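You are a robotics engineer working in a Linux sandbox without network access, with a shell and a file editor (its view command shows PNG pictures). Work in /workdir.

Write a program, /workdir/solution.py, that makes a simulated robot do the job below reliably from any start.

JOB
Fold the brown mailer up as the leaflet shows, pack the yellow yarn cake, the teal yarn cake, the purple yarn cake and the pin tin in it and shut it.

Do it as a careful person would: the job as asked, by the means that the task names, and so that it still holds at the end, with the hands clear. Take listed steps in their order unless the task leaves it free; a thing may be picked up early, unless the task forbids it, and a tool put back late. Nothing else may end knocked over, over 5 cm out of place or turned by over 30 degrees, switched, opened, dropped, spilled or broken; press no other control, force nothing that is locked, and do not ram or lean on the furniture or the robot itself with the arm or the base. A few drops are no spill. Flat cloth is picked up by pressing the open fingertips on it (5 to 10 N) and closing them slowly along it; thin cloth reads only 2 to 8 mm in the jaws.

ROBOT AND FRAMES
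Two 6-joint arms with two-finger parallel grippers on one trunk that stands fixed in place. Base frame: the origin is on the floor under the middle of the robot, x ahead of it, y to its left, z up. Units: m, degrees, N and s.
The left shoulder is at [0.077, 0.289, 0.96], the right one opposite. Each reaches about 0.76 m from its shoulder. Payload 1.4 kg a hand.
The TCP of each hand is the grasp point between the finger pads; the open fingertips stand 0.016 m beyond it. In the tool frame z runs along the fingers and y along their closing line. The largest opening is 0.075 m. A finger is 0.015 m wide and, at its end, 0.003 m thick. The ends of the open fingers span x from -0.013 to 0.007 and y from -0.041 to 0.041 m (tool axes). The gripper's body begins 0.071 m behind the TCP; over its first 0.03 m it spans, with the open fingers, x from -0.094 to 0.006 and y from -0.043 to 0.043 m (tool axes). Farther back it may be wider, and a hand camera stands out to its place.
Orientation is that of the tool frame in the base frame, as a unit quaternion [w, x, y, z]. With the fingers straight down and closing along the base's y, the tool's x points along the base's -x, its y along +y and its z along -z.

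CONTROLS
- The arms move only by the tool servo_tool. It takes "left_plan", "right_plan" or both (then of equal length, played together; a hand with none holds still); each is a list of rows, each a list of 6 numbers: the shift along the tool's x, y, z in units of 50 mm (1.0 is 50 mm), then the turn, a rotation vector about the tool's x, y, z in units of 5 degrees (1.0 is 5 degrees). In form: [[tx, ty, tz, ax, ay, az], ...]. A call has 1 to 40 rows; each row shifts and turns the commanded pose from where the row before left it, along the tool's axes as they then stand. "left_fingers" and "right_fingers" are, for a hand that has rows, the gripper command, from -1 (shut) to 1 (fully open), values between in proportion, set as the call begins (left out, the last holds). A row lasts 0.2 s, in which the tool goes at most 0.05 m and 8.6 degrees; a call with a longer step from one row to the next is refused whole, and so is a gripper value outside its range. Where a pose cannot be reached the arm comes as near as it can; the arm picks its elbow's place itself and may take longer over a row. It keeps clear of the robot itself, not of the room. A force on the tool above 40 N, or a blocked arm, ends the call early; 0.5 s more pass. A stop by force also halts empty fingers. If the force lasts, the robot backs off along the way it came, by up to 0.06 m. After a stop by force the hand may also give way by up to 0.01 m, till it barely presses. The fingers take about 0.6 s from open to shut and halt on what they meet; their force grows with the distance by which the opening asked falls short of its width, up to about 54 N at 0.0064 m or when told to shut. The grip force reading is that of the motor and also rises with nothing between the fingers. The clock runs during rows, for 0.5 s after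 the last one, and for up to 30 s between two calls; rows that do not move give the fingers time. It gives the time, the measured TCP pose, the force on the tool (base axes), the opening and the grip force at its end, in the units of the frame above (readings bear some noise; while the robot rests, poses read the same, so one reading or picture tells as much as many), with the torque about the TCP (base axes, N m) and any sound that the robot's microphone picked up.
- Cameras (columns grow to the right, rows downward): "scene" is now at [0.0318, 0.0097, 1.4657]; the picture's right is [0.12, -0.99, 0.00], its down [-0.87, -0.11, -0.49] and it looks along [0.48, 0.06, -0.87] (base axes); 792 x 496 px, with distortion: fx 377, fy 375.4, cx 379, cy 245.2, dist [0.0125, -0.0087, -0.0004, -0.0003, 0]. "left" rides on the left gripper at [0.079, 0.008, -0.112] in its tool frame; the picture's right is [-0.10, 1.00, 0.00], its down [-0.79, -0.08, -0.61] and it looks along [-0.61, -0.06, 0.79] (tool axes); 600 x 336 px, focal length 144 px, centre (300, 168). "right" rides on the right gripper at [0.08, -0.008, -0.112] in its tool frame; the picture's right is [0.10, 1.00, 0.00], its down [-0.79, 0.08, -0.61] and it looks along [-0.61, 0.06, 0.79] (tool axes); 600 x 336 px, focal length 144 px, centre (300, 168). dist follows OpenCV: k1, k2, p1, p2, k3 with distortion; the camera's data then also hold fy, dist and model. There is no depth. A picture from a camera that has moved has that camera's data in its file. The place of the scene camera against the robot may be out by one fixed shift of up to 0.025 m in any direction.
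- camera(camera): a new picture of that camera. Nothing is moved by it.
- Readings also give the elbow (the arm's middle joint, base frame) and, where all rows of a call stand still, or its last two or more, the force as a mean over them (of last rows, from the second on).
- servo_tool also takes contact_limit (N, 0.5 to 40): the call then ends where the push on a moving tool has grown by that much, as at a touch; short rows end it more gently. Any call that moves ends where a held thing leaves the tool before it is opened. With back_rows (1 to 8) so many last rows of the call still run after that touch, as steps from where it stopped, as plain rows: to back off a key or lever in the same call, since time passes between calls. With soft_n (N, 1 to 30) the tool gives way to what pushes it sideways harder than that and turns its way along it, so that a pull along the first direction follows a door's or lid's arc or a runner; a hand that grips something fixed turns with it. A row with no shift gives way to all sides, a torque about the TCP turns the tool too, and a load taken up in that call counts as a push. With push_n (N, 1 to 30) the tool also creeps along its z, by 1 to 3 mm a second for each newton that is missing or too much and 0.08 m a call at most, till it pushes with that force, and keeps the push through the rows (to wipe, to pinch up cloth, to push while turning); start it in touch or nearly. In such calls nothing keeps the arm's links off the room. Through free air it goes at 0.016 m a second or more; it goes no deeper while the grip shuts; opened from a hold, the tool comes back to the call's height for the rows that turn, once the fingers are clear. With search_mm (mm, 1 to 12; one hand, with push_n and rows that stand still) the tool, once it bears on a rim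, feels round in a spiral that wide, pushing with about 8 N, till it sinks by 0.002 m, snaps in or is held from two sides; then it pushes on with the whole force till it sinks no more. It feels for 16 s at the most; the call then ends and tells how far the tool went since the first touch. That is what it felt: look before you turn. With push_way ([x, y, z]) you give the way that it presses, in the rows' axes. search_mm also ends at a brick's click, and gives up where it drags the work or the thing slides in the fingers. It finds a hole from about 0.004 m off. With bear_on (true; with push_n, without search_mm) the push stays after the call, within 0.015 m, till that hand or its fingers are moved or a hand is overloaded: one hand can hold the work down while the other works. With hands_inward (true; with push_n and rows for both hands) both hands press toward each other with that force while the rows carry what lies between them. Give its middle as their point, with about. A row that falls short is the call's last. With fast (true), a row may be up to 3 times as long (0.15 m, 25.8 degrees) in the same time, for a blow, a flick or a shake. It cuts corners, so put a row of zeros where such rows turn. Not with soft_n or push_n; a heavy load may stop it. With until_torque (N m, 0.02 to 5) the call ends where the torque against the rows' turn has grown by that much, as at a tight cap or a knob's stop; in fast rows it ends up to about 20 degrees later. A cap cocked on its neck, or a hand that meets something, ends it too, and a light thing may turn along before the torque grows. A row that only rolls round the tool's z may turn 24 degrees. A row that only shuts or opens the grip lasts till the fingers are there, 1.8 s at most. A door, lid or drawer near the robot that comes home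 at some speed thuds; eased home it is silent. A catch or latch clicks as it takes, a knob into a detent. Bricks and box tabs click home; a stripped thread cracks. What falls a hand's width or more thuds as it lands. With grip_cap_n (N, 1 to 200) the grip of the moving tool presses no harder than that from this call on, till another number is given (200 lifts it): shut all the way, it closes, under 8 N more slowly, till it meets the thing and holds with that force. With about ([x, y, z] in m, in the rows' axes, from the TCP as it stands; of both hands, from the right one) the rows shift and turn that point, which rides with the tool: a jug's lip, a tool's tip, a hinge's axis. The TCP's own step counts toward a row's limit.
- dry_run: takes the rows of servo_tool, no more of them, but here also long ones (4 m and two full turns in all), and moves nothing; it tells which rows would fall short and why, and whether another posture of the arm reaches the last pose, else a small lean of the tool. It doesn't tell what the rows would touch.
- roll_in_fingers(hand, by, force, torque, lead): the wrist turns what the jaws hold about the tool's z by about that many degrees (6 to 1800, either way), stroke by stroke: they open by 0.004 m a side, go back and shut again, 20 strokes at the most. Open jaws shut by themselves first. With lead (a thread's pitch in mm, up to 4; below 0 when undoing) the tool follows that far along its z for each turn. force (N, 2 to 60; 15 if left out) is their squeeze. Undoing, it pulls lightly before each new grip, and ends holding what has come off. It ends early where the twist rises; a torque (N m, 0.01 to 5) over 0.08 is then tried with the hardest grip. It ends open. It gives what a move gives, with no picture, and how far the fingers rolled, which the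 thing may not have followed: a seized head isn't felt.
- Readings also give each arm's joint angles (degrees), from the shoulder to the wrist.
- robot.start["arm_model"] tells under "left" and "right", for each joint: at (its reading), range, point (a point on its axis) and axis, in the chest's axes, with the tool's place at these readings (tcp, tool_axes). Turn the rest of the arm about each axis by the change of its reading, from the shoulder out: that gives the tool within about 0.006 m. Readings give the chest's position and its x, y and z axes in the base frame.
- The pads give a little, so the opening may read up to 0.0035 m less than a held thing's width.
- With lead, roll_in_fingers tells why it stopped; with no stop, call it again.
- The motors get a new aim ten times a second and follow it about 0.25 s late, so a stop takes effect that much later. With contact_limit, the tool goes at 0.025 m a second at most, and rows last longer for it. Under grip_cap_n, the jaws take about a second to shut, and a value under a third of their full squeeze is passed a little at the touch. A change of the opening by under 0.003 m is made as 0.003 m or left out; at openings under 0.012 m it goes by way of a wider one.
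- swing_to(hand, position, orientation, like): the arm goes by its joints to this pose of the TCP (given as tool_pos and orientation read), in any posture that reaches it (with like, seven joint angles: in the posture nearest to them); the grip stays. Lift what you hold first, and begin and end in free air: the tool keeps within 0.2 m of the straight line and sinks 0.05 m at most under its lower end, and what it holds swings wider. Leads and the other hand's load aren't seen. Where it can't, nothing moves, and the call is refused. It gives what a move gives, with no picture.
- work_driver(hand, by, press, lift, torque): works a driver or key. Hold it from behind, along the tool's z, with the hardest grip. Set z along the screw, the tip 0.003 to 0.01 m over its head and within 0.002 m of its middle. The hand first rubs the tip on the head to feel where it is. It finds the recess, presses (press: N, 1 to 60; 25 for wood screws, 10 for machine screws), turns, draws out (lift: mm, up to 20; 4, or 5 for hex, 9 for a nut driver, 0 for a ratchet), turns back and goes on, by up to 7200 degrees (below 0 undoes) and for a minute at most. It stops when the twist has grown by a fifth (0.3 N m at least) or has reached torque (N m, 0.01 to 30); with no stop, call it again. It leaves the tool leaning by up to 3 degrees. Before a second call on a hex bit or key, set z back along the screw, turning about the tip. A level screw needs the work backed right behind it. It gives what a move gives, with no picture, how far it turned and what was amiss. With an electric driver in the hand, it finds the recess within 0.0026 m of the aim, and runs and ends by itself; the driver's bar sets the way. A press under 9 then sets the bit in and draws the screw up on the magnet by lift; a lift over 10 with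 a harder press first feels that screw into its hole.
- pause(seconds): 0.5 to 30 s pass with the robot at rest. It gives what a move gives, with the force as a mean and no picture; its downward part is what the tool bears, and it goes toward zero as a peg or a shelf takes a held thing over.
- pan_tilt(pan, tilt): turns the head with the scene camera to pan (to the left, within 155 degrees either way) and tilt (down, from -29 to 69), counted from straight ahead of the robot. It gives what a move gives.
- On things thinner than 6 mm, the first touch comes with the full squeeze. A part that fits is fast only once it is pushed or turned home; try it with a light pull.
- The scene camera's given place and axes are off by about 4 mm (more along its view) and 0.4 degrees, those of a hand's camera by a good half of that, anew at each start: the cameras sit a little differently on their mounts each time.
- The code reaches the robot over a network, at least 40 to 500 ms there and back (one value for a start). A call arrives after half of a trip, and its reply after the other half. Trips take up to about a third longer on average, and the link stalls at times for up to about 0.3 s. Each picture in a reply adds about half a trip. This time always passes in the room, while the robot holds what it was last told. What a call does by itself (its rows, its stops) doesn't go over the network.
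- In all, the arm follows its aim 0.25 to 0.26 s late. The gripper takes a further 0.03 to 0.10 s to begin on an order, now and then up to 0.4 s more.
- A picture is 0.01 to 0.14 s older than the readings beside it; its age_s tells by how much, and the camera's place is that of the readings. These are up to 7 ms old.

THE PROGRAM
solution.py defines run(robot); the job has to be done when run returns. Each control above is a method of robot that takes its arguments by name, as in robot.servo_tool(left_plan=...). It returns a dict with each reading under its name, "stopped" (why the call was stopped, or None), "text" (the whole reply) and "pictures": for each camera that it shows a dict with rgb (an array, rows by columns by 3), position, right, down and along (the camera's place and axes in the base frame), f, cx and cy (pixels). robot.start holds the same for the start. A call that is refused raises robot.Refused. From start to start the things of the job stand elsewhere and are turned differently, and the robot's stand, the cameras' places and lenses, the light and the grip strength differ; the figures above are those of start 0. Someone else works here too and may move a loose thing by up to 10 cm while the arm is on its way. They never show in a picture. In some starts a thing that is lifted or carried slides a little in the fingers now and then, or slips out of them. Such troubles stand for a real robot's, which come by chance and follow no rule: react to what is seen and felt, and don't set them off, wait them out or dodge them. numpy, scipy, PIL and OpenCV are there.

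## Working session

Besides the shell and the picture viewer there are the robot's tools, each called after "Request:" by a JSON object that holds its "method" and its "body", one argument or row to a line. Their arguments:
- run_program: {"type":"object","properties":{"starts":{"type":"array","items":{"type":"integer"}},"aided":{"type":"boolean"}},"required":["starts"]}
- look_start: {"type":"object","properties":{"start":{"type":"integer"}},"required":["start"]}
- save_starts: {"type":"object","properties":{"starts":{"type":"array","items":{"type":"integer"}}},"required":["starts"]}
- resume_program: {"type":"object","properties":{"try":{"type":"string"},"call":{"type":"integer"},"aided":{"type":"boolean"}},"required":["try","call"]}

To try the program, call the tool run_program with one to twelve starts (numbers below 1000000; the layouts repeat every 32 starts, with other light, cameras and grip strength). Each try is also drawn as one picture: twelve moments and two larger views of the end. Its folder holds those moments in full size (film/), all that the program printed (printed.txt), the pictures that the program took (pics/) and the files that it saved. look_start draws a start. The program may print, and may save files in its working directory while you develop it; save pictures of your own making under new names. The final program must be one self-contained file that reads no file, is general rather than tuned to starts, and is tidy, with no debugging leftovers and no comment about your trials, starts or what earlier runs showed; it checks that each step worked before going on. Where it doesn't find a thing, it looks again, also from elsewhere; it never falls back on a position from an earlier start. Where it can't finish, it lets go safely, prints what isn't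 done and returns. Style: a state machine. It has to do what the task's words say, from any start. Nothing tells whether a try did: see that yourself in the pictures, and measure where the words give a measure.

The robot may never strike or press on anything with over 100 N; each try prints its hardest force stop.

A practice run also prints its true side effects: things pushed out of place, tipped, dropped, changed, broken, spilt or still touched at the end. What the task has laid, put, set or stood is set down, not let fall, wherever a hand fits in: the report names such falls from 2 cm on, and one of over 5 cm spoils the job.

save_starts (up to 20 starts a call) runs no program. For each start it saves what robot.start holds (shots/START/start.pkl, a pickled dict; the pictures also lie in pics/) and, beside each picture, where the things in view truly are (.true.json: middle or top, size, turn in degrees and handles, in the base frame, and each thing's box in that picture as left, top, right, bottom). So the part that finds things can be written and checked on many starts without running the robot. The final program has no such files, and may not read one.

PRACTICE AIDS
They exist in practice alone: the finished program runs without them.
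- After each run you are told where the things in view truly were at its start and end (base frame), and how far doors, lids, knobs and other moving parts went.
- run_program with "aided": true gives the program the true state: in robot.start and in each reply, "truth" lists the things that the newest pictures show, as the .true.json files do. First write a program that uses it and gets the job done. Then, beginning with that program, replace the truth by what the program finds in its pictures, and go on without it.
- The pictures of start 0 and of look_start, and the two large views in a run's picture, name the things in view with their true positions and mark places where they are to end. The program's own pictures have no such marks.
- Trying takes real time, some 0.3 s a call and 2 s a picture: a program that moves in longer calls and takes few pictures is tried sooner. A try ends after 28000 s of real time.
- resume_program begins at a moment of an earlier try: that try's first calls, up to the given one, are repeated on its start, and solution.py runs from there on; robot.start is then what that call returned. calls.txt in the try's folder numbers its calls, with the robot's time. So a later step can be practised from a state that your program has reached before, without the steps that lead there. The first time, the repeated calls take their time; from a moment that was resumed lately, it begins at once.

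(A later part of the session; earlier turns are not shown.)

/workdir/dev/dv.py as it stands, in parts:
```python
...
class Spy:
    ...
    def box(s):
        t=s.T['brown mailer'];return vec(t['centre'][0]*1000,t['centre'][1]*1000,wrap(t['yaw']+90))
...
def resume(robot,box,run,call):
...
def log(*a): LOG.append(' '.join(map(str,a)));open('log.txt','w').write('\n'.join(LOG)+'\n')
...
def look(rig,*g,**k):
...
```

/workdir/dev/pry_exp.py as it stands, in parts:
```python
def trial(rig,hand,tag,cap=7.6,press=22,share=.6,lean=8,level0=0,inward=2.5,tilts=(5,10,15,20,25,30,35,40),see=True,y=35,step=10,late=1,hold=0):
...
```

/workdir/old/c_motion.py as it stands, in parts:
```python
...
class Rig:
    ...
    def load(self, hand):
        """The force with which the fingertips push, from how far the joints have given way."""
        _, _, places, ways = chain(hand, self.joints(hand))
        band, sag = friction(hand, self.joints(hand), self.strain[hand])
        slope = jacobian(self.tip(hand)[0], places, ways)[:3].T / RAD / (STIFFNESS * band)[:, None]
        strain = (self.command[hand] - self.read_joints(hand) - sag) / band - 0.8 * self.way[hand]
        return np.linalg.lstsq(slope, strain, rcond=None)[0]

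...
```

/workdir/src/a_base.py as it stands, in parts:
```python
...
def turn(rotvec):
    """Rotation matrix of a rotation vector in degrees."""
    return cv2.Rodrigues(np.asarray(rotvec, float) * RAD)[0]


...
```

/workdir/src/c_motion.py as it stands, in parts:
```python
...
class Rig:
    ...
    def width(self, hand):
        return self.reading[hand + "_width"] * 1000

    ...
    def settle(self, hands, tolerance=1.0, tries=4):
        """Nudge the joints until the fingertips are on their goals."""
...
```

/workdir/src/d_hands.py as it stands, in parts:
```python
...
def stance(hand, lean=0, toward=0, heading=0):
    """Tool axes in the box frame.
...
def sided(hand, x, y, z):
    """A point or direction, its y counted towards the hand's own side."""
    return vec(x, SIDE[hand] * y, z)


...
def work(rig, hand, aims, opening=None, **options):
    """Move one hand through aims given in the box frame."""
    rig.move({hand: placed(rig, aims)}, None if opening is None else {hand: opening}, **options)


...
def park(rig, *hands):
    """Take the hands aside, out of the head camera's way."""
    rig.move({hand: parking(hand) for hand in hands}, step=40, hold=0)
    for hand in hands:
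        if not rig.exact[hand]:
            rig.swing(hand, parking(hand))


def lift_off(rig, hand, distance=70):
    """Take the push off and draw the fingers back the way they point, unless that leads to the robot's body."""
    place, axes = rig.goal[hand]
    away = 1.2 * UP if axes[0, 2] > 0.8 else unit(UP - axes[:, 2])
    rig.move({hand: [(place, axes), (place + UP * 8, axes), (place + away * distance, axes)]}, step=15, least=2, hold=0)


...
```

Request:
{"method": "resume_program", "body": {
  "try": "103_start65",
  "call": 106,
  "aided": true
}}

```text
start 65: the program ran to its end; ended at 220 s after 15 calls; force stops 0; side effects: none; picture: runs/105_start65/film.png
truly, at the start (base frame, m): brown mailer middle [0.445, -0.104, 0.721], turned -93.0 degrees; yellow yarn cake middle [0.574, -0.278, 0.734], turned 69.0 degrees; brown mailer inside top [0.449, -0.104, 0.723], turned -93.0 degrees; teal yarn cake middle [0.453, -0.391, 0.734], turned -65.0 degrees; purple yarn cake middle [0.545, 0.325, 0.734], turned -56.0 degrees; pin tin middle [0.321, 0.168, 0.73], turned 12.0 degrees; brown mailer left front ear middle [0.373, 0.019, 0.721], turned to -0.0 degrees (shut 90.0, open 0.0); brown mailer left inner wall middle [0.456, 0.08, 0.721], turned to 0.0 degrees (shut 90.0, open 0.0); brown mailer left wall top middle [0.454, 0.051, 0.721], turned to 0.0 degrees (shut 90.0, open 0.0); brown mailer left outer wall middle [0.452, 0.021, 0.721], turned to -0.0 degrees (shut 90.0, open 0.0); brown mailer front wall middle [0.365, -0.1, 0.721], turned to 0.0 degrees (shut 90.0, open 0.0); brown mailer left back ear middle [0.531, 0.01, 0.721], turned to 0.0 degrees (shut 90.0, open 0.0); brown mailer back wall middle [0.526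, -0.109, 0.721], turned to -0.0 degrees (shut 90.0, open 0.0); brown mailer left lid wing middle [0.611, -0.007, 0.721], turned to 0.0 degrees (shut 90.0, open 0.0); brown mailer right front ear middle [0.36, -0.218, 0.721], turned to -0.0 degrees (shut 90.0, open 0.0); brown mailer right inner wall middle [0.435, -0.288, 0.721], turned to 0.0 degrees (shut 90.0, open 0.0)
truly, at the end (base frame, m): brown mailer middle [0.384, -0.02, 0.722], turned -91.0 degrees; yellow yarn cake middle [0.541, -0.366, 0.734], turned 70.0 degrees; brown mailer inside top [0.388, -0.02, 0.723], turned -91.0 degrees; teal yarn cake middle [0.453, -0.391, 0.734], turned -65.0 degrees; purple yarn cake middle [0.545, 0.325, 0.734], turned -56.0 degrees; pin tin middle [0.389, 0.35, 0.73], turned 12.0 degrees; brown mailer right inner wall middle [0.382, -0.204, 0.722], turned to 0.0 degrees (shut 90.0, open 0.0); brown mailer right wall top middle [0.382, -0.175, 0.722], turned to 0.1 degrees (shut 90.0, open 0.0); brown mailer right front ear middle [0.303, -0.137, 0.722], turned to 0.0 degrees (shut 90.0, open 0.0); brown mailer left inner wall middle [0.386, 0.164, 0.722], turned to 0.1 degrees (shut 90.0, open 0.0); brown mailer right outer wall middle [0.382, -0.145, 0.722], turned to 0.0 degrees (shut 90.0, open 0.0); brown mailer left wall top middle [0.385, 0.135, 0.722], turned to -0.1 degrees (shut 90.0, open 0.0); brown mailer left front ear middle [0.306, 0.099, 0.722], turned to 0.0 degrees (shut 90.0, open 0.0); brown mailer left outer wall middle [0.385, 0.105, 0.722], turned to 0.0 degrees (shut 90.0, open 0.0); brown mailer right back ear middle [0.462, -0.139, 0.722], turned to 0.0 degrees (shut 90.0, open 0.0); brown mailer left back ear middle [0.464, 0.098, 0.722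], turned to 0.0 degrees (shut 90.0, open 0.0)
truly, parts that move: brown mailer left front ear turns from 90 (shut) to 0 (open) degrees: -0 at the start, -0 to -0 on the way, 0 at the end; brown mailer left inner wall turns from 90 (shut) to 0 (open) degrees: 0 at the start, 0 to 0.1 on the way, 0.1 at the end; brown mailer left wall top turns from 90 (shut) to 0 (open) degrees: 0 at the start, -0.1 to 0 on the way, -0.1 at the end; brown mailer left outer wall turns from 90 (shut) to 0 (open) degrees: -0 at the start, -0 to -0 on the way, 0 at the end; brown mailer front wall turns from 90 (shut) to 0 (open) degrees: 0 at the start, 0 to 8.4 on the way, 0.1 at the end; brown mailer left back ear turns from 90 (shut) to 0 (open) degrees: 0 at the start, 0 to 0 on the way, 0 at the end; brown mailer back wall turns from 90 (shut) to 0 (open) degrees: -0 at the start, -0 to -0 on the way, -0 at the end; brown mailer left lid wing turns from 90 (shut) to 0 (open) degrees: 0 at the start, 0 to 0 on the way, 0 at the end
END call 121
```

```bash
cd /workdir; cat runs/105*/log.txt; ls runs/105*/pics
```

```text
base 
   tilt-1.5 w74.2 pin[-41.2 -37.6   0.4] L[-0.1  0.1 -5.9] grip0.2 
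   tilt-1.7 w64.8 pin[-44.  -38.3  -0.9] L[  0.3   0.  -19.1] grip5.7 
   tilt0.1 w64.6 pin[-44.2 -38.4  -1. ] L[ -0.9  -0.  -18.3] grip5.8 
   tilt4.9 w64.3 pin[-43.5 -38.   -0.7] L[ -0.7   0.3 -18. ] grip4.6 F8.4 [389. -20.   0.] 
   tilt8.1 w29.8 pin[-47.6 -37.1  -0.3] L[ -1.6   0.5 -16.9] grip0.0 F0.1 [386. -19.   0.]
  [121] box[384. -20.  -1.] e[ 1.  -0.   0.4]
END call 121
133_scene.json
133_scene.png
143_right.json
143_right.png
145_right.json
145_right.png
150_scene.json
150_scene.png
```

```bash
cd /workdir; cat > solution.py <<'EOF'
exec(open('/workdir/dev/dv.py').read())
exec(open('/workdir/dev/pry_exp.py').read())
@dev
def run(robot,box):
    rig=resume(robot,box,'103_start65',106)
    T=(3,5,7,9,11,13,16,20,30,40)
    for tag,k in (('base',{}),('cap12',dict(cap=12)),('cap12 lean0',dict(cap=12,lean=0)),('cap16',dict(cap=16,lean=0)),('in0',dict(cap=10,inward=0))):
        trial(rig,'right',tag,see=False,tilts=T,**k)
        if rig.shape['front']>12: break
EOF
```

```text
(no output)
```

Request:
{"method": "resume_program", "body": {
  "try": "103_start65",
  "call": 106
}}

```text
start 65: the program ran to its end; ended at 293 s after 62 calls; force stops 0; side effects: none; picture: runs/106_start65/film.png
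truly, at the start (base frame, m): brown mailer middle [0.445, -0.104, 0.721], turned -93.0 degrees; yellow yarn cake middle [0.574, -0.278, 0.734], turned 69.0 degrees; brown mailer inside top [0.449, -0.104, 0.723], turned -93.0 degrees; teal yarn cake middle [0.453, -0.391, 0.734], turned -65.0 degrees; purple yarn cake middle [0.545, 0.325, 0.734], turned -56.0 degrees; pin tin middle [0.321, 0.168, 0.73], turned 12.0 degrees; brown mailer left front ear middle [0.373, 0.019, 0.721], turned to -0.0 degrees (shut 90.0, open 0.0); brown mailer left inner wall middle [0.456, 0.08, 0.721], turned to 0.0 degrees (shut 90.0, open 0.0); brown mailer left wall top middle [0.454, 0.051, 0.721], turned to 0.0 degrees (shut 90.0, open 0.0); brown mailer left outer wall middle [0.452, 0.021, 0.721], turned to -0.0 degrees (shut 90.0, open 0.0); brown mailer front wall middle [0.365, -0.1, 0.721], turned to 0.0 degrees (shut 90.0, open 0.0); brown mailer left back ear middle [0.531, 0.01, 0.721], turned to 0.0 degrees (shut 90.0, open 0.0); brown mailer back wall middle [0.526, -0.109, 0.721], turned to -0.0 degrees (shut 90.0, open 0.0); brown mailer left lid wing middle [0.611, -0.007, 0.721], turned to 0.0 degrees (shut 90.0, open 0.0); brown mailer right front ear middle [0.36, -0.218, 0.721], turned to -0.0 degrees (shut 90.0, open 0.0); brown mailer right inner wall middle [0.435, -0.288, 0.721], turned to 0.0 degrees (shut 90.0, open 0.0)
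truly, at the end (base frame, m): brown mailer middle [0.383, -0.018, 0.722], turned -91.0 degrees; yellow yarn cake middle [0.541, -0.366, 0.734], turned 70.0 degrees; brown mailer inside top [0.387, -0.019, 0.723], turned -91.0 degrees; teal yarn cake middle [0.453, -0.391, 0.734], turned -65.0 degrees; purple yarn cake middle [0.545, 0.325, 0.734], turned -56.0 degrees; pin tin middle [0.389, 0.35, 0.73], turned 12.0 degrees; brown mailer right inner wall middle [0.381, -0.203, 0.722], turned to -0.0 degrees (shut 90.0, open 0.0); brown mailer right wall top middle [0.381, -0.173, 0.722], turned to 0.1 degrees (shut 90.0, open 0.0); brown mailer right front ear middle [0.304, -0.136, 0.731], turned to 0.0 degrees (shut 90.0, open 0.0); brown mailer left inner wall middle [0.385, 0.166, 0.722], turned to 0.1 degrees (shut 90.0, open 0.0); brown mailer right outer wall middle [0.382, -0.143, 0.722], turned to 0.1 degrees (shut 90.0, open 0.0); brown mailer left wall top middle [0.385, 0.136, 0.722], turned to -0.1 degrees (shut 90.0, open 0.0); brown mailer left front ear middle [0.307, 0.101, 0.731], turned to 0.0 degrees (shut 90.0, open 0.0); brown mailer left outer wall middle [0.385, 0.106, 0.722], turned to 0.3 degrees (shut 90.0, open 0.0); brown mailer right back ear middle [0.461, -0.138, 0.722], turned to 0.0 degrees (shut 90.0, open 0.0); brown mailer left back ear middle [0.464, 0.099, 0.722], turned to 0.0 degrees (shut 90.0, open 0.0)
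truly, parts that move: brown mailer left front ear turns from 90 (shut) to 0 (open) degrees: -0 at the start, -0 to -0 on the way, 0 at the end; brown mailer left inner wall turns from 90 (shut) to 0 (open) degrees: 0 at the start, 0 to 0.1 on the way, 0.1 at the end; brown mailer left wall top turns from 90 (shut) to 0 (open) degrees: 0 at the start, -0.1 to 0 on the way, -0.1 at the end; brown mailer left outer wall turns from 90 (shut) to 0 (open) degrees: -0 at the start, -0 to 0.3 on the way, 0.3 at the end; brown mailer front wall turns from 90 (shut) to 0 (open) degrees: 0 at the start, 0 to 52.1 on the way, 21.9 at the end; brown mailer left back ear turns from 90 (shut) to 0 (open) degrees: 0 at the start, 0 to 0 on the way, 0 at the end; brown mailer back wall turns from 90 (shut) to 0 (open) degrees: -0 at the start, -0 to -0 on the way, 0 at the end; brown mailer left lid wing turns from 90 (shut) to 0 (open) degrees: 0 at the start, 0 to 0 on the way, 0 at the end
END call 168
```

```bash
cd /workdir; cat runs/106*/log.txt
```

```text
base 
   tilt-1.2 w74.2 pin[-41.8 -38.2   0.3] L[-0.   0.1 -6.2] grip0.1 
   tilt-1.8 w64.1 pin[-44.4 -38.7  -1. ] L[  0.3   0.  -19.1] grip7.1 
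   tilt0.2 w64.1 pin[-44.4 -38.6  -0.9] L[ -0.9  -0.  -18.1] grip6.9 
   tilt3.1 w63.8 pin[-44.2 -38.6  -1.1] L[ -0.8   0.2 -18.2] grip6.0 
   tilt4.8 w63.8 pin[-43.9 -38.6  -1. ] L[ -0.7   0.3 -17.8] grip6.3 
   tilt6.7 w63.6 pin[-43.7 -38.3  -0.9] L[ -0.7   0.4 -18. ] grip5.1 
   tilt8.6 w63.6 pin[-43.4 -38.2  -0.9] L[ -0.6   0.6 -17.8] grip5.1 
   tilt10.5 w63.6 pin[-43.5 -38.1  -0.8] L[ -0.5   0.7 -18. ] grip5.4 
   tilt11.6 w44.6 pin[-45.  -37.7  -0.7] L[ -0.9   0.6 -17. ] grip0.1 
   tilt13.3 w27.8 pin[-46.3 -37.1  -0.3] L[ -1.1   0.7 -16.2] grip0.0
  [125] box[390. -20.   0.] e[-3.6  0.2 -0.5]
cap12 
   tilt-1.5 w74.6 pin[-41.5 -38.1   0.4] L[-0.2  0.1 -5.8] grip0.2 
   tilt-1.8 w64.3 pin[-44.6 -38.6  -1. ] L[  0.3   0.  -19. ] grip7.2 
   tilt0.3 w64.3 pin[-44.6 -38.4  -1.1] L[ -0.8  -0.  -18.5] grip14.4 
   tilt3.1 w64.1 pin[-44.3 -38.3  -1. ] L[ -0.8   0.2 -18.4] grip13.7 
   tilt5.0 w63.8 pin[-44.1 -38.   -0.8] L[ -0.7   0.2 -18. ] grip13.3 
   tilt6.7 w63.8 pin[-44.  -37.9  -0.9] L[ -0.6   0.4 -17.3] grip12.9 
   tilt8.7 w63.6 pin[-43.8 -37.9  -0.8] L[ -0.6   0.5 -17.9] grip11.4 
   tilt10.6 w63.6 pin[-43.5 -38.   -0.8] L[ -0.4   0.6 -17.7] grip11.1 
   tilt12.6 w63.1 pin[-43.3 -37.7  -0.7] L[ -0.2   0.6 -17.8] grip10.5 
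   tilt15.6 w62.9 pin[-42.9 -37.8  -0.8] L[ -0.2   0.5 -18.3] grip8.6 
   tilt19.8 w61.2 pin[-43.8 -37.6  -0.5] L[  0.4   0.5 -17.9] grip7.7 
   tilt27.2 w7.7 pin[-51.8 -36.7   0.5] L[ -0.4   0.4 -15.1] grip0.0
  [146] box[390. -20.   0.] e[-8.5  0.3 -0.9] front:?/-9
cap12 lean0 
   tilt-1.5 w74.2 pin[-41.4 -36.1  -0.5] L[-0.  -0.  -5.5] grip0.1 
   tilt-2.0 w62.4 pin[-44.1 -35.4  -1.6] L[  0.8   0.1 -19.7] grip13.7 
   tilt0.5 w62.2 pin[-44.2 -35.3  -1.8] L[ -0.3  -0.  -19.3] grip12.2 
   tilt3.0 w61.9 pin[-44.  -35.4  -1.5] L[ -0.2   0.3 -18.5] grip11.1 
   tilt4.9 w61.9 pin[-43.9 -35.1  -1.5] L[ -0.2   0.3 -18.8] grip9.8 
   tilt7.1 w61.7 pin[-43.6 -35.   -1.4] L[ -0.3   0.2 -19.4] grip9.3 
   tilt8.8 w61.4 pin[-43.6 -35.1  -1.3] L[ -0.2   0.4 -19. ] grip7.4 
   tilt11.8 w52.8 pin[-50.2 -34.6  -1. ] L[ -0.1   0.1 -19.3] grip8.1 
   tilt13.3 w52.8 pin[-50.2 -34.3  -1. ] L[  0.3   0.5 -18.3] grip7.4 
   tilt16.7 w49.2 pin[-52.2 -34.3  -0.8] L[  0.3   0.3 -18.4] grip8.1 
   tilt20.4 w49.2 pin[-51.6 -34.4  -0.8] L[  0.7   0.6 -17.9] grip7.7 
   tilt30.2 w48.5 pin[-50.5 -34.3  -0.3] L[  1.8   0.9 -17.6] grip11.5 
   tilt37.9 w48.2 pin[-49.8 -34.1  -0. ] L[  2.6   0.7 -13.7] grip10.7
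  [168] box[390. -20.   0.] e[-5.6  1.5 -0.8] front:?/15 Rfe:?/3
END call 168
```

```bash
cd /workdir; cat > solution.py <<'EOF'
exec(open('/workdir/dev/dv.py').read())
exec(open('/workdir/dev/pry_exp.py').read())
@dev
def run(robot,box):
    rig=resume(robot,box,'103_start65',106)
    T=(5,9,13,16,20,25,30,40)
    for tag,k in (('lean25',dict(lean=25)),('lean0',dict(lean=0)),('lean-4',dict(lean=-4))):
        trial(rig,'right',tag,see=False,tilts=T,**k)
        if rig.shape['front']>12: break
EOF
```

```text
(no output)
```

Request:
{"method": "resume_program", "body": {
  "try": "103_start65",
  "call": 106,
  "aided": true
}}

```text
start 65: the program ran to its end; ended at 283 s after 53 calls; force stops 0; side effects: none; picture: runs/107_start65/film.png
truly, at the start (base frame, m): brown mailer middle [0.445, -0.104, 0.721], turned -93.0 degrees; yellow yarn cake middle [0.574, -0.278, 0.734], turned 69.0 degrees; brown mailer inside top [0.449, -0.104, 0.723], turned -93.0 degrees; teal yarn cake middle [0.453, -0.391, 0.734], turned -65.0 degrees; purple yarn cake middle [0.545, 0.325, 0.734], turned -56.0 degrees; pin tin middle [0.321, 0.168, 0.73], turned 12.0 degrees; brown mailer left front ear middle [0.373, 0.019, 0.721], turned to -0.0 degrees (shut 90.0, open 0.0); brown mailer left inner wall middle [0.456, 0.08, 0.721], turned to 0.0 degrees (shut 90.0, open 0.0); brown mailer left wall top middle [0.454, 0.051, 0.721], turned to 0.0 degrees (shut 90.0, open 0.0); brown mailer left outer wall middle [0.452, 0.021, 0.721], turned to -0.0 degrees (shut 90.0, open 0.0); brown mailer front wall middle [0.365, -0.1, 0.721], turned to 0.0 degrees (shut 90.0, open 0.0); brown mailer left back ear middle [0.531, 0.01, 0.721], turned to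 0.0 degrees (shut 90.0, open 0.0); brown mailer back wall middle [0.526, -0.109, 0.721], turned to -0.0 degrees (shut 90.0, open 0.0); brown mailer left lid wing middle [0.611, -0.007, 0.721], turned to 0.0 degrees (shut 90.0, open 0.0); brown mailer right front ear middle [0.36, -0.218, 0.721], turned to -0.0 degrees (shut 90.0, open 0.0); brown mailer right inner wall middle [0.435, -0.288, 0.721], turned to 0.0 degrees (shut 90.0, open 0.0)
truly, at the end (base frame, m): brown mailer middle [0.386, -0.02, 0.722], turned -90.0 degrees; yellow yarn cake middle [0.541, -0.366, 0.734], turned 70.0 degrees; brown mailer inside top [0.39, -0.02, 0.723], turned -90.0 degrees; teal yarn cake middle [0.453, -0.391, 0.734], turned -65.0 degrees; purple yarn cake middle [0.545, 0.325, 0.734], turned -56.0 degrees; pin tin middle [0.389, 0.35, 0.73], turned 12.0 degrees; brown mailer right inner wall middle [0.386, -0.204, 0.722], turned to -0.0 degrees (shut 90.0, open 0.0); brown mailer right wall top middle [0.386, -0.175, 0.722], turned to 0.1 degrees (shut 90.0, open 0.0); brown mailer right front ear middle [0.308, -0.138, 0.729], turned to 0.0 degrees (shut 90.0, open 0.0); brown mailer left inner wall middle [0.386, 0.164, 0.722], turned to 0.1 degrees (shut 90.0, open 0.0); brown mailer right outer wall middle [0.386, -0.145, 0.722], turned to 0.2 degrees (shut 90.0, open 0.0); brown mailer left wall top middle [0.386, 0.135, 0.722], turned to -0.1 degrees (shut 90.0, open 0.0); brown mailer left front ear middle [0.308, 0.098, 0.729], turned to 0.0 degrees (shut 90.0, open 0.0); brown mailer left outer wall middle [0.386, 0.105, 0.722], turned to 0.1 degrees (shut 90.0, open 0.0); brown mailer right back ear middle [0.465, -0.138, 0.722], turned to 0.1 degrees (shut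 90.0, open 0.0); brown mailer left back ear middle [0.465, 0.098, 0.722], turned to 0.0 degrees (shut 90.0, open 0.0)
truly, parts that move: brown mailer left front ear turns from 90 (shut) to 0 (open) degrees: -0 at the start, -0 to -0 on the way, 0 at the end; brown mailer left inner wall turns from 90 (shut) to 0 (open) degrees: 0 at the start, 0 to 0.1 on the way, 0.1 at the end; brown mailer left wall top turns from 90 (shut) to 0 (open) degrees: 0 at the start, -0.1 to 0 on the way, -0.1 at the end; brown mailer left outer wall turns from 90 (shut) to 0 (open) degrees: -0 at the start, -0 to 0.1 on the way, 0.1 at the end; brown mailer front wall turns from 90 (shut) to 0 (open) degrees: 0 at the start, 0 to 40.1 on the way, 17.7 at the end; brown mailer left back ear turns from 90 (shut) to 0 (open) degrees: 0 at the start, 0 to 0 on the way, 0 at the end; brown mailer back wall turns from 90 (shut) to 0 (open) degrees: -0 at the start, -0 to -0 on the way, -0 at the end; brown mailer left lid wing turns from 90 (shut) to 0 (open) degrees: 0 at the start, 0 to 0 on the way, 0 at the end
END call 159
```

```bash
cd /workdir; cat runs/107*/log.txt
```

```text
lean25 
   tilt-1.1 w74.2 pin[-42.9 -41.1   2.3] L[ 0.1  0.3 -7.2] grip0.1 
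   tilt-1.7 w63.4 pin[-46.4 -44.4   0.3] L[  0.6   0.1 -20.1] grip6.5 
   tilt0.9 w63.4 pin[-46.5 -44.3   0.2] L[ -0.7   0.3 -19.6] grip6.1 
   tilt5.3 w63.1 pin[-45.5 -44.1   0.4] L[ -0.6  -0.  -18.5] grip4.4 
   tilt9.7 w61.2 pin[-46.  -43.4   0.6] L[ -0.6  -0.1 -18.6] grip11.3 
   tilt12.8 w61.0 pin[-44.9 -42.9   0.9] L[ -0.4  -0.6 -17.3] grip9.6 
   tilt15.3 w44.9 pin[-46.1 -42.9   1.4] L[ -0.9  -0.  -17.4] grip0.1 
   tilt17.4 w27.6 pin[-47.1 -42.6   1.5] L[ -0.9  -0.2 -15.3] grip0.1
  [121] box[386. -20.   0.] e[ 1.2 -0.5 -0.5] front:?/-3
lean0 
   tilt-1.6 w74.4 pin[-40.1 -33.8  -0.3] L[-0.  -0.2 -6.5] grip0.1 
   tilt-1.9 w65.0 pin[-43.3 -33.4  -1.7] L[  1.   -0.1 -20.1] grip11.5 
   tilt0.6 w65.0 pin[-43.4 -33.3  -1.8] L[ -0.1  -0.4 -19.9] grip11.1 
   tilt5.1 w64.8 pin[-42.9 -33.1  -1.6] L[ -0.1  -0.  -19.1] grip9.8 
   tilt8.7 w64.3 pin[-42.7 -32.9  -1.4] L[  0.    0.3 -19. ] grip7.7 
   tilt12.6 w64.1 pin[-42.  -33.   -1.4] L[  0.1   0.5 -18.8] grip6.0 
   tilt15.6 w63.8 pin[-42.1 -32.8  -1.4] L[  0.    0.5 -19.2] grip4.8 
   tilt18.7 w40.6 pin[-45.4 -31.9  -0.7] L[ -0.2   0.6 -17.7] grip0.0 
   tilt22.1 w15.6 pin[-47.9 -31.3  -0.8] L[ -0.9   0.4 -16.7] grip0.0
  [139] box[382. -20.   0.] e[ 1.6 -0.3 -0.6] Lfe:0/8 Rfe:0/5 front:?/-14
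lean-4 
   tilt-1.7 w74.4 pin[-39.9 -33.4  -0.3] L[ 0.  -0.3 -6.1] grip0.1 
   tilt-1.5 w65.5 pin[-43.3 -33.4  -1.9] L[  1.2  -0.  -20.2] grip8.6 
   tilt0.8 w65.5 pin[-43.2 -33.5  -2. ] L[  0.1  -0.1 -19.5] grip8.4 
   tilt5.0 w65.0 pin[-43.  -33.2  -1.7] L[  0.3   0.2 -19. ] grip7.2 
   tilt8.7 w64.8 pin[-42.6 -33.1  -1.5] L[  0.4   0.5 -19.1] grip5.0 
   tilt13.3 w62.4 pin[-44.1 -32.8  -1.1] L[  0.4   0.4 -19.4] grip10.0 
   tilt15.8 w62.2 pin[-43.8 -32.6  -1.3] L[  0.7   0.8 -18.9] grip7.6 
   tilt19.8 w61.4 pin[-43.4 -32.6  -1. ] L[  0.9   1.  -18.8] grip6.0 
   tilt25.3 w58.3 pin[-45.2 -32.6  -0.8] L[  1.    0.7 -19. ] grip6.8 
   tilt30.2 w54.7 pin[-47.  -32.2  -0.8] L[  1.6   0.7 -16.9] grip4.6 
   tilt36.3 w48.5 pin[-49.6 -32.5   0.3] L[  2.3   0.3 -13.8] grip12.7
  [159] box[386. -20.   0.] e[ 1.3 -0.2 -0.1] Lfe:0/2 front:?/10
END call 159
```

```bash
cd /workdir; cat > dev/pry_exp.py <<'EOF'
def trial(rig,hand,name,cap=7.6,cap2=12,press=22,share=.6,lean=0,inward=2.5,tilts=(9,13,16,20,25,30),step=10):
    crease, outward, length, axes, tilt = {
        "front": ((-54, 35, 0), (-1, 0, 0), 52.5, stance(hand, lean, 90, 90), 40),
        "wing": ((168, 87.2, 0), (0, 1, 0), 43.8, stance(hand, lean), 30),
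        "inner": ((0, 158.1, 0), (0, 1, 0), 50.4, stance(hand, lean), 42)}[name.split()[-1]]
    crease,outward=sided(hand,*crease),sided(hand,*outward)
    hinge, span = np.cross(outward, UP), length + 14
    level, wide = -132 / span, min(75, span + 8)
    corner = UP * 6.5 * abs(axes[2, 0])
    closing = axes[:, 1] * np.sign(axes[:, 1] @ outward)
    def aim(height, angle, opening, down=0, inward=0, share=0):
        lever, behind = turn(hinge * angle), 16 if opening > span else 14
        place = crease + UP * (CARD + height) - outward * behind + lever @ (corner + closing * opening / 2)
        return place, lever @ axes, np.r_[-down * UP - inward * outward, np.cross(outward * span * share / 2, down * UP)]
    out=[]
    def note():
        o,F=rig.belief.box();p,R=rig.tip(hand);p=F.T@(p-o);R=F.T@R;c=R[:,1]*np.sign(R[:,1]@outward)
        w=rig.width(hand);pin=p-c*w/2
        out.append(f'\n   tilt{np.degrees(np.arcsin(c[2])):.1f} w{w:.1f} pin{(pin-crease)@outward:.1f} Lin{-(F.T@rig.load(hand))@outward:.1f} grip{rig.reading[hand+"_finger_force"]} F{np.linalg.norm(rig.reading[hand+"_ft_force"]):.0f}')
    work(rig, hand, aim(30, level, wide), wide, step=30,grip_cap_n=200)
    work(rig, hand, aim(6, level, wide), step=8)
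    rig.settle([hand], 1, 3)
    work(rig, hand, [aim(0, level, wide, 4), aim(0, level, wide, 7)], step=3)
    work(rig, hand, aim(0, level, span, press, inward, share), 0, least=4, hold=6, grip_cap_n=cap);note()
    work(rig, hand, [aim(0, level + 2, span, press, inward, 1),aim(0, 4, span, press, inward, 1)], least=2, hold=0);note()
    for t in (*[t for t in tilts if t<tilt],tilt):
        work(rig, hand, aim(0, t, span, press, inward, 1), step=step, hold=6*(t==tilt),grip_cap_n=cap2);note()
        if rig.width(hand)<35: break
    work(rig, hand, aim(25, t-5, span), rig.width(hand) + 4, step=10, grip_cap_n=200)
    log(name,dict(cap=cap,cap2=cap2,press=press,lean=lean,inward=inward),*out)
    lift_off(rig,hand,40);park(rig,hand);look(rig,{name:20},{name:0})
EOF
cat > solution.py <<'EOF'
exec(open('/workdir/dev/dv.py').read())
exec(open('/workdir/dev/pry_exp.py').read())
@dev
def run(robot,box):
    rig=resume(robot,box,'103_start65',106)
    k=dict(inward=5,tilts=(10,18,26))
    trial(rig,'right','front',**k)
    trial(rig,'right','right wing',lean=30,**k)
    trial(rig,'right','right inner',**k)
    trial(rig,'left','left inner',**k)
EOF
```

```text
(no output)
```

Request:
{"method": "resume_program", "body": {
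  "try": "103_start65",
  "call": 106,
  "aided": true
}}

```text
start 65: the program ran to its end; ended at 313 s after 63 calls; force stops 0; side effects: none; picture: runs/108_start65/film.png
truly, at the start (base frame, m): brown mailer middle [0.445, -0.104, 0.721], turned -93.0 degrees; yellow yarn cake middle [0.574, -0.278, 0.734], turned 69.0 degrees; brown mailer inside top [0.449, -0.104, 0.723], turned -93.0 degrees; teal yarn cake middle [0.453, -0.391, 0.734], turned -65.0 degrees; purple yarn cake middle [0.545, 0.325, 0.734], turned -56.0 degrees; pin tin middle [0.321, 0.168, 0.73], turned 12.0 degrees; brown mailer left front ear middle [0.373, 0.019, 0.721], turned to -0.0 degrees (shut 90.0, open 0.0); brown mailer left inner wall middle [0.456, 0.08, 0.721], turned to 0.0 degrees (shut 90.0, open 0.0); brown mailer left wall top middle [0.454, 0.051, 0.721], turned to 0.0 degrees (shut 90.0, open 0.0); brown mailer left outer wall middle [0.452, 0.021, 0.721], turned to -0.0 degrees (shut 90.0, open 0.0); brown mailer front wall middle [0.365, -0.1, 0.721], turned to 0.0 degrees (shut 90.0, open 0.0); brown mailer left back ear middle [0.531, 0.01, 0.721], turned to 0.0 degrees (shut 90.0, open 0.0); brown mailer back wall middle [0.526, -0.109, 0.721], turned to -0.0 degrees (shut 90.0, open 0.0); brown mailer left lid wing middle [0.611, -0.007, 0.721], turned to 0.0 degrees (shut 90.0, open 0.0); brown mailer right front ear middle [0.36, -0.218, 0.721], turned to -0.0 degrees (shut 90.0, open 0.0); brown mailer right inner wall middle [0.435, -0.288, 0.721], turned to 0.0 degrees (shut 90.0, open 0.0)
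truly, at the end (base frame, m): brown mailer middle [0.393, -0.02, 0.722], turned -90.0 degrees; yellow yarn cake middle [0.541, -0.366, 0.734], turned 70.0 degrees; brown mailer inside top [0.397, -0.02, 0.723], turned -90.0 degrees; teal yarn cake middle [0.453, -0.391, 0.734], turned -65.0 degrees; purple yarn cake middle [0.545, 0.325, 0.734], turned -56.0 degrees; pin tin middle [0.389, 0.35, 0.73], turned 12.0 degrees; brown mailer right inner wall middle [0.393, -0.203, 0.73], turned to 18.8 degrees (shut 90.0, open 0.0); brown mailer left inner wall middle [0.393, 0.163, 0.73], turned to 18.1 degrees (shut 90.0, open 0.0); brown mailer right wall top middle [0.393, -0.175, 0.722], turned to -0.2 degrees (shut 90.0, open 0.0); brown mailer right front ear middle [0.315, -0.139, 0.728], turned to 0.0 degrees (shut 90.0, open 0.0); brown mailer left wall top middle [0.393, 0.135, 0.722], turned to -0.2 degrees (shut 90.0, open 0.0); brown mailer right outer wall middle [0.393, -0.145, 0.722], turned to 0.0 degrees (shut 90.0, open 0.0); brown mailer left front ear middle [0.315, 0.098, 0.728], turned to 0.0 degrees (shut 90.0, open 0.0); brown mailer left outer wall middle [0.393, 0.105, 0.722], turned to 0.0 degrees (shut 90.0, open 0.0); brown mailer right back ear middle [0.472, -0.138, 0.722], turned to 0.1 degrees (shut 90.0, open 0.0); brown mailer left back ear middle [0.472, 0.098, 0.722], turned to 0.0 degrees (shut 90.0, open 0.0)
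truly, parts that move: brown mailer left front ear turns from 90 (shut) to 0 (open) degrees: -0 at the start, -0 to -0 on the way, 0 at the end; brown mailer left inner wall turns from 90 (shut) to 0 (open) degrees: 0 at the start, 0 to 44 on the way, 18.1 at the end; brown mailer left wall top turns from 90 (shut) to 0 (open) degrees: 0 at the start, -0.2 to 13.9 on the way, -0.2 at the end; brown mailer left outer wall turns from 90 (shut) to 0 (open) degrees: -0 at the start, -0.1 to -0 on the way, 0 at the end; brown mailer front wall turns from 90 (shut) to 0 (open) degrees: 0 at the start, 0 to 34.1 on the way, 15.8 at the end; brown mailer left back ear turns from 90 (shut) to 0 (open) degrees: 0 at the start, 0 to 0 on the way, 0 at the end; brown mailer back wall turns from 90 (shut) to 0 (open) degrees: -0 at the start, -0 to -0 on the way, 0 at the end; brown mailer left lid wing turns from 90 (shut) to 0 (open) degrees: 0 at the start, 0 to 0 on the way, 0 at the end
END call 169
```

```bash
cd /workdir; cat runs/108*/log.txt
```

```text
front {'cap': 7.6, 'cap2': 12, 'press': 22, 'lean': 0, 'inward': 5} 
   tilt-2.0 w65.5 pin-12.0 Lin3.1 grip5.5 F24 
   tilt3.7 w65.3 pin-12.4 Lin2.0 grip4.8 F21 
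   tilt9.4 w64.6 pin-12.9 Lin2.1 grip7.2 F21 
   tilt17.7 w63.6 pin-13.7 Lin2.5 grip9.2 F22 
   tilt25.9 w60.0 pin-11.9 Lin2.6 grip7.3 F20 
   tilt33.3 w16.3 pin-8.2 Lin2.3 grip0.0 F8
  [121] box[392. -19.   0.] e[ 1.3 -0.  -0.3] front:?/8
right wing {'cap': 7.6, 'cap2': 12, 'press': 22, 'lean': 30, 'inward': 5} 
   tilt-2.1 w56.2 pin-12.0 Lin2.3 grip6.7 F16 
   tilt4.4 w55.9 pin-12.6 Lin1.4 grip5.2 F16 
   tilt10.9 w52.8 pin-10.9 Lin1.7 grip7.4 F16 
   tilt19.7 w44.2 pin-4.1 Lin2.4 grip6.4 F15 
   tilt27.5 w39.4 pin-0.7 Lin3.2 grip8.7 F17 
   tilt31.7 w39.4 pin-1.0 Lin3.2 grip9.6 F17
  [137] box[392. -19.   0.] e[ 0.8 -0.1 -0.2] Rw:?/14
right inner {'cap': 7.6, 'cap2': 12, 'press': 22, 'lean': 0, 'inward': 5} 
   tilt-2.4 w66.0 pin-15.3 Lin2.9 grip10.2 F24 
   tilt4.0 w65.8 pin-15.5 Lin1.5 grip8.3 F21 
   tilt10.3 w65.3 pin-15.9 Lin1.8 grip14.0 F21 
   tilt17.5 w64.6 pin-16.8 Lin2.2 grip10.5 F21 
   tilt26.7 w55.9 pin-11.4 Lin2.4 grip4.3 F18 
   tilt42.5 w46.6 pin-6.9 Lin3.7 grip14.9 F17
  [153] box[392. -13.   0.] e[ 1.6 -0.6 -0.4] Ri:19/20
left inner {'cap': 7.6, 'cap2': 12, 'press': 22, 'lean': 0, 'inward': 5} 
   tilt-2.4 w64.3 pin-13.8 Lin3.0 grip6.8 F25 
   tilt4.1 w64.1 pin-14.0 Lin1.5 grip6.4 F22 
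   tilt9.8 w63.6 pin-14.6 Lin1.9 grip12.3 F21 
   tilt18.0 w62.6 pin-14.9 Lin2.0 grip8.7 F21 
   tilt26.2 w60.7 pin-14.0 Lin2.2 grip7.1 F21 
   tilt42.4 w46.3 pin-7.6 Lin2.7 grip14.8 F17
  [169] box[393. -20.   0.] e[ 1.   0.  -0.1] Li:18/11 Rfe:0/3
END call 169
```

```bash
cd /workdir; python3 - <<'EOF'
s=open('dev/pry_exp.py').read()
s=s.replace("step=10):","step=10,b=4):").replace("length + 14","length + b").replace("16 if opening > span else 14","b+2 if opening > span else b").replace("min(75, span + 8)","span + 10").replace("inward=inward)","inward=inward,b=b)")
open('dev/pry_exp.py','w').write(s)
EOF
cat > solution.py <<'EOF'
exec(open('/workdir/dev/dv.py').read())
exec(open('/workdir/dev/pry_exp.py').read())
@dev
def run(robot,box):
    rig=resume(robot,box,'103_start65',106)
    k=dict(inward=4,tilts=(10,18,26),cap=9,cap2=9,b=2)
    trial(rig,'right','front',**k)
    trial(rig,'right','right wing',lean=30,**k)
    trial(rig,'right','right inner',**k)
    trial(rig,'left','left inner',**k)
EOF
```

```text
(no output)
```

Request:
{"method": "resume_program", "body": {
  "try": "103_start65",
  "call": 106,
  "aided": true
}}

```text
start 65: the program ran to its end; ended at 302 s after 59 calls; force stops 0; side effects: none; picture: runs/109_start65/film.png
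truly, at the start (base frame, m): brown mailer middle [0.445, -0.104, 0.721], turned -93.0 degrees; yellow yarn cake middle [0.574, -0.278, 0.734], turned 69.0 degrees; brown mailer inside top [0.449, -0.104, 0.723], turned -93.0 degrees; teal yarn cake middle [0.453, -0.391, 0.734], turned -65.0 degrees; purple yarn cake middle [0.545, 0.325, 0.734], turned -56.0 degrees; pin tin middle [0.321, 0.168, 0.73], turned 12.0 degrees; brown mailer left front ear middle [0.373, 0.019, 0.721], turned to -0.0 degrees (shut 90.0, open 0.0); brown mailer left inner wall middle [0.456, 0.08, 0.721], turned to 0.0 degrees (shut 90.0, open 0.0); brown mailer left wall top middle [0.454, 0.051, 0.721], turned to 0.0 degrees (shut 90.0, open 0.0); brown mailer left outer wall middle [0.452, 0.021, 0.721], turned to -0.0 degrees (shut 90.0, open 0.0); brown mailer front wall middle [0.365, -0.1, 0.721], turned to 0.0 degrees (shut 90.0, open 0.0); brown mailer left back ear middle [0.531, 0.01, 0.721], turned to 0.0 degrees (shut 90.0, open 0.0); brown mailer back wall middle [0.526, -0.109, 0.721], turned to -0.0 degrees (shut 90.0, open 0.0); brown mailer left lid wing middle [0.611, -0.007, 0.721], turned to 0.0 degrees (shut 90.0, open 0.0); brown mailer right front ear middle [0.36, -0.218, 0.721], turned to -0.0 degrees (shut 90.0, open 0.0); brown mailer right inner wall middle [0.435, -0.288, 0.721], turned to 0.0 degrees (shut 90.0, open 0.0)
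truly, at the end (base frame, m): brown mailer middle [0.391, -0.02, 0.722], turned -91.0 degrees; yellow yarn cake middle [0.541, -0.366, 0.734], turned 70.0 degrees; brown mailer inside top [0.395, -0.02, 0.723], turned -91.0 degrees; teal yarn cake middle [0.453, -0.391, 0.734], turned -65.0 degrees; purple yarn cake middle [0.545, 0.325, 0.734], turned -56.0 degrees; pin tin middle [0.389, 0.35, 0.73], turned 12.0 degrees; brown mailer right inner wall middle [0.389, -0.203, 0.73], turned to 19.0 degrees (shut 90.0, open 0.0); brown mailer left inner wall middle [0.393, 0.163, 0.73], turned to 19.4 degrees (shut 90.0, open 0.0); brown mailer right wall top middle [0.389, -0.175, 0.722], turned to -0.2 degrees (shut 90.0, open 0.0); brown mailer right front ear middle [0.311, -0.137, 0.728], turned to 0.0 degrees (shut 90.0, open 0.0); brown mailer right outer wall middle [0.389, -0.145, 0.722], turned to 0.0 degrees (shut 90.0, open 0.0); brown mailer left wall top middle [0.393, 0.135, 0.722], turned to -0.2 degrees (shut 90.0, open 0.0); brown mailer left front ear middle [0.314, 0.099, 0.728], turned to 0.0 degrees (shut 90.0, open 0.0); brown mailer left outer wall middle [0.392, 0.105, 0.722], turned to 0.0 degrees (shut 90.0, open 0.0); brown mailer right back ear middle [0.469, -0.139, 0.722], turned to 0.1 degrees (shut 90.0, open 0.0); brown mailer left back ear middle [0.471, 0.098, 0.722], turned to 0.0 degrees (shut 90.0, open 0.0)
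truly, parts that move: brown mailer left front ear turns from 90 (shut) to 0 (open) degrees: -0 at the start, -0 to -0 on the way, 0 at the end; brown mailer left inner wall turns from 90 (shut) to 0 (open) degrees: 0 at the start, 0 to 45.2 on the way, 19.4 at the end; brown mailer left wall top turns from 90 (shut) to 0 (open) degrees: 0 at the start, -0.2 to 6.1 on the way, -0.2 at the end; brown mailer left outer wall turns from 90 (shut) to 0 (open) degrees: -0 at the start, -0.1 to -0 on the way, 0 at the end; brown mailer front wall turns from 90 (shut) to 0 (open) degrees: 0 at the start, 0 to 39.1 on the way, 16.1 at the end; brown mailer left back ear turns from 90 (shut) to 0 (open) degrees: 0 at the start, 0 to 0 on the way, 0 at the end; brown mailer back wall turns from 90 (shut) to 0 (open) degrees: -0 at the start, -0 to -0 on the way, 0 at the end; brown mailer left lid wing turns from 90 (shut) to 0 (open) degrees: 0 at the start, 0 to 0 on the way, 0 at the end
END call 165
```

```bash
cd /workdir; cat runs/109*/log.txt
```

```text
front {'cap': 9, 'cap2': 9, 'press': 22, 'lean': 0, 'inward': 4, 'b': 2} 
   tilt-2.6 w53.0 pin0.5 Lin2.4 grip10.4 F24 
   tilt3.9 w52.8 pin0.2 Lin1.5 grip9.5 F20 
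   tilt9.8 w52.8 pin-0.3 Lin1.6 grip8.2 F21 
   tilt17.4 w52.3 pin-1.4 Lin2.3 grip7.5 F21 
   tilt25.2 w52.1 pin-2.4 Lin2.5 grip5.7 F21 
   tilt37.1 w49.2 pin-1.3 Lin2.5 grip8.3 F15
  [122] box[390. -19.   0.] e[ 1.2 -0.4 -0.3] front:?/10
right wing {'cap': 9, 'cap2': 9, 'press': 22, 'lean': 30, 'inward': 4, 'b': 2} 
   tilt-2.3 w40.1 pin5.1 Lin2.2 grip11.2 F15 
   tilt4.7 w39.8 pin4.7 Lin1.4 grip11.0 F15 
   tilt10.5 w39.8 pin3.6 Lin1.5 grip11.0 F16 
   tilt18.5 w39.8 pin2.2 Lin1.8 grip10.1 F18 
   tilt26.4 w39.6 pin1.4 Lin2.1 grip8.4 F18 
   tilt30.9 w39.6 pin1.0 Lin2.0 grip8.6 F17
  [136] box[390. -21.  -1.] e[1.6 0.4 0.2] tuck:?/3 Rw:?/15
right inner {'cap': 9, 'cap2': 9, 'press': 22, 'lean': 0, 'inward': 4, 'b': 2} 
   tilt-2.7 w54.0 pin-2.1 Lin2.4 grip10.5 F23 
   tilt3.7 w53.8 pin-2.2 Lin1.1 grip9.5 F20 
   tilt9.6 w53.5 pin-3.1 Lin1.4 grip8.4 F21 
   tilt17.4 w53.3 pin-3.9 Lin1.9 grip7.7 F20 
   tilt25.3 w53.0 pin-4.7 Lin2.2 grip5.7 F21 
   tilt42.2 w47.0 pin-2.1 Lin1.9 grip8.7 F18
  [149] box[391. -20.  -1.] e[ 0.9 -0.   0.2] Ri:19/19
left inner {'cap': 9, 'cap2': 9, 'press': 22, 'lean': 0, 'inward': 4, 'b': 2} 
   tilt-2.7 w53.3 pin-1.6 Lin2.4 grip8.8 F24 
   tilt4.0 w53.0 pin-1.9 Lin1.2 grip6.6 F22 
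   tilt9.6 w52.8 pin-2.7 Lin1.5 grip6.5 F20 
   tilt17.2 w52.6 pin-3.5 Lin1.9 grip5.2 F22 
   tilt25.5 w50.4 pin-2.8 Lin2.2 grip8.8 F21 
   tilt42.0 w47.3 pin-1.6 Lin2.1 grip9.8 F19
  [165] box[391. -20.  -1.] e[ 1.1 -0.   0.2] Li:19/11
END call 165
```

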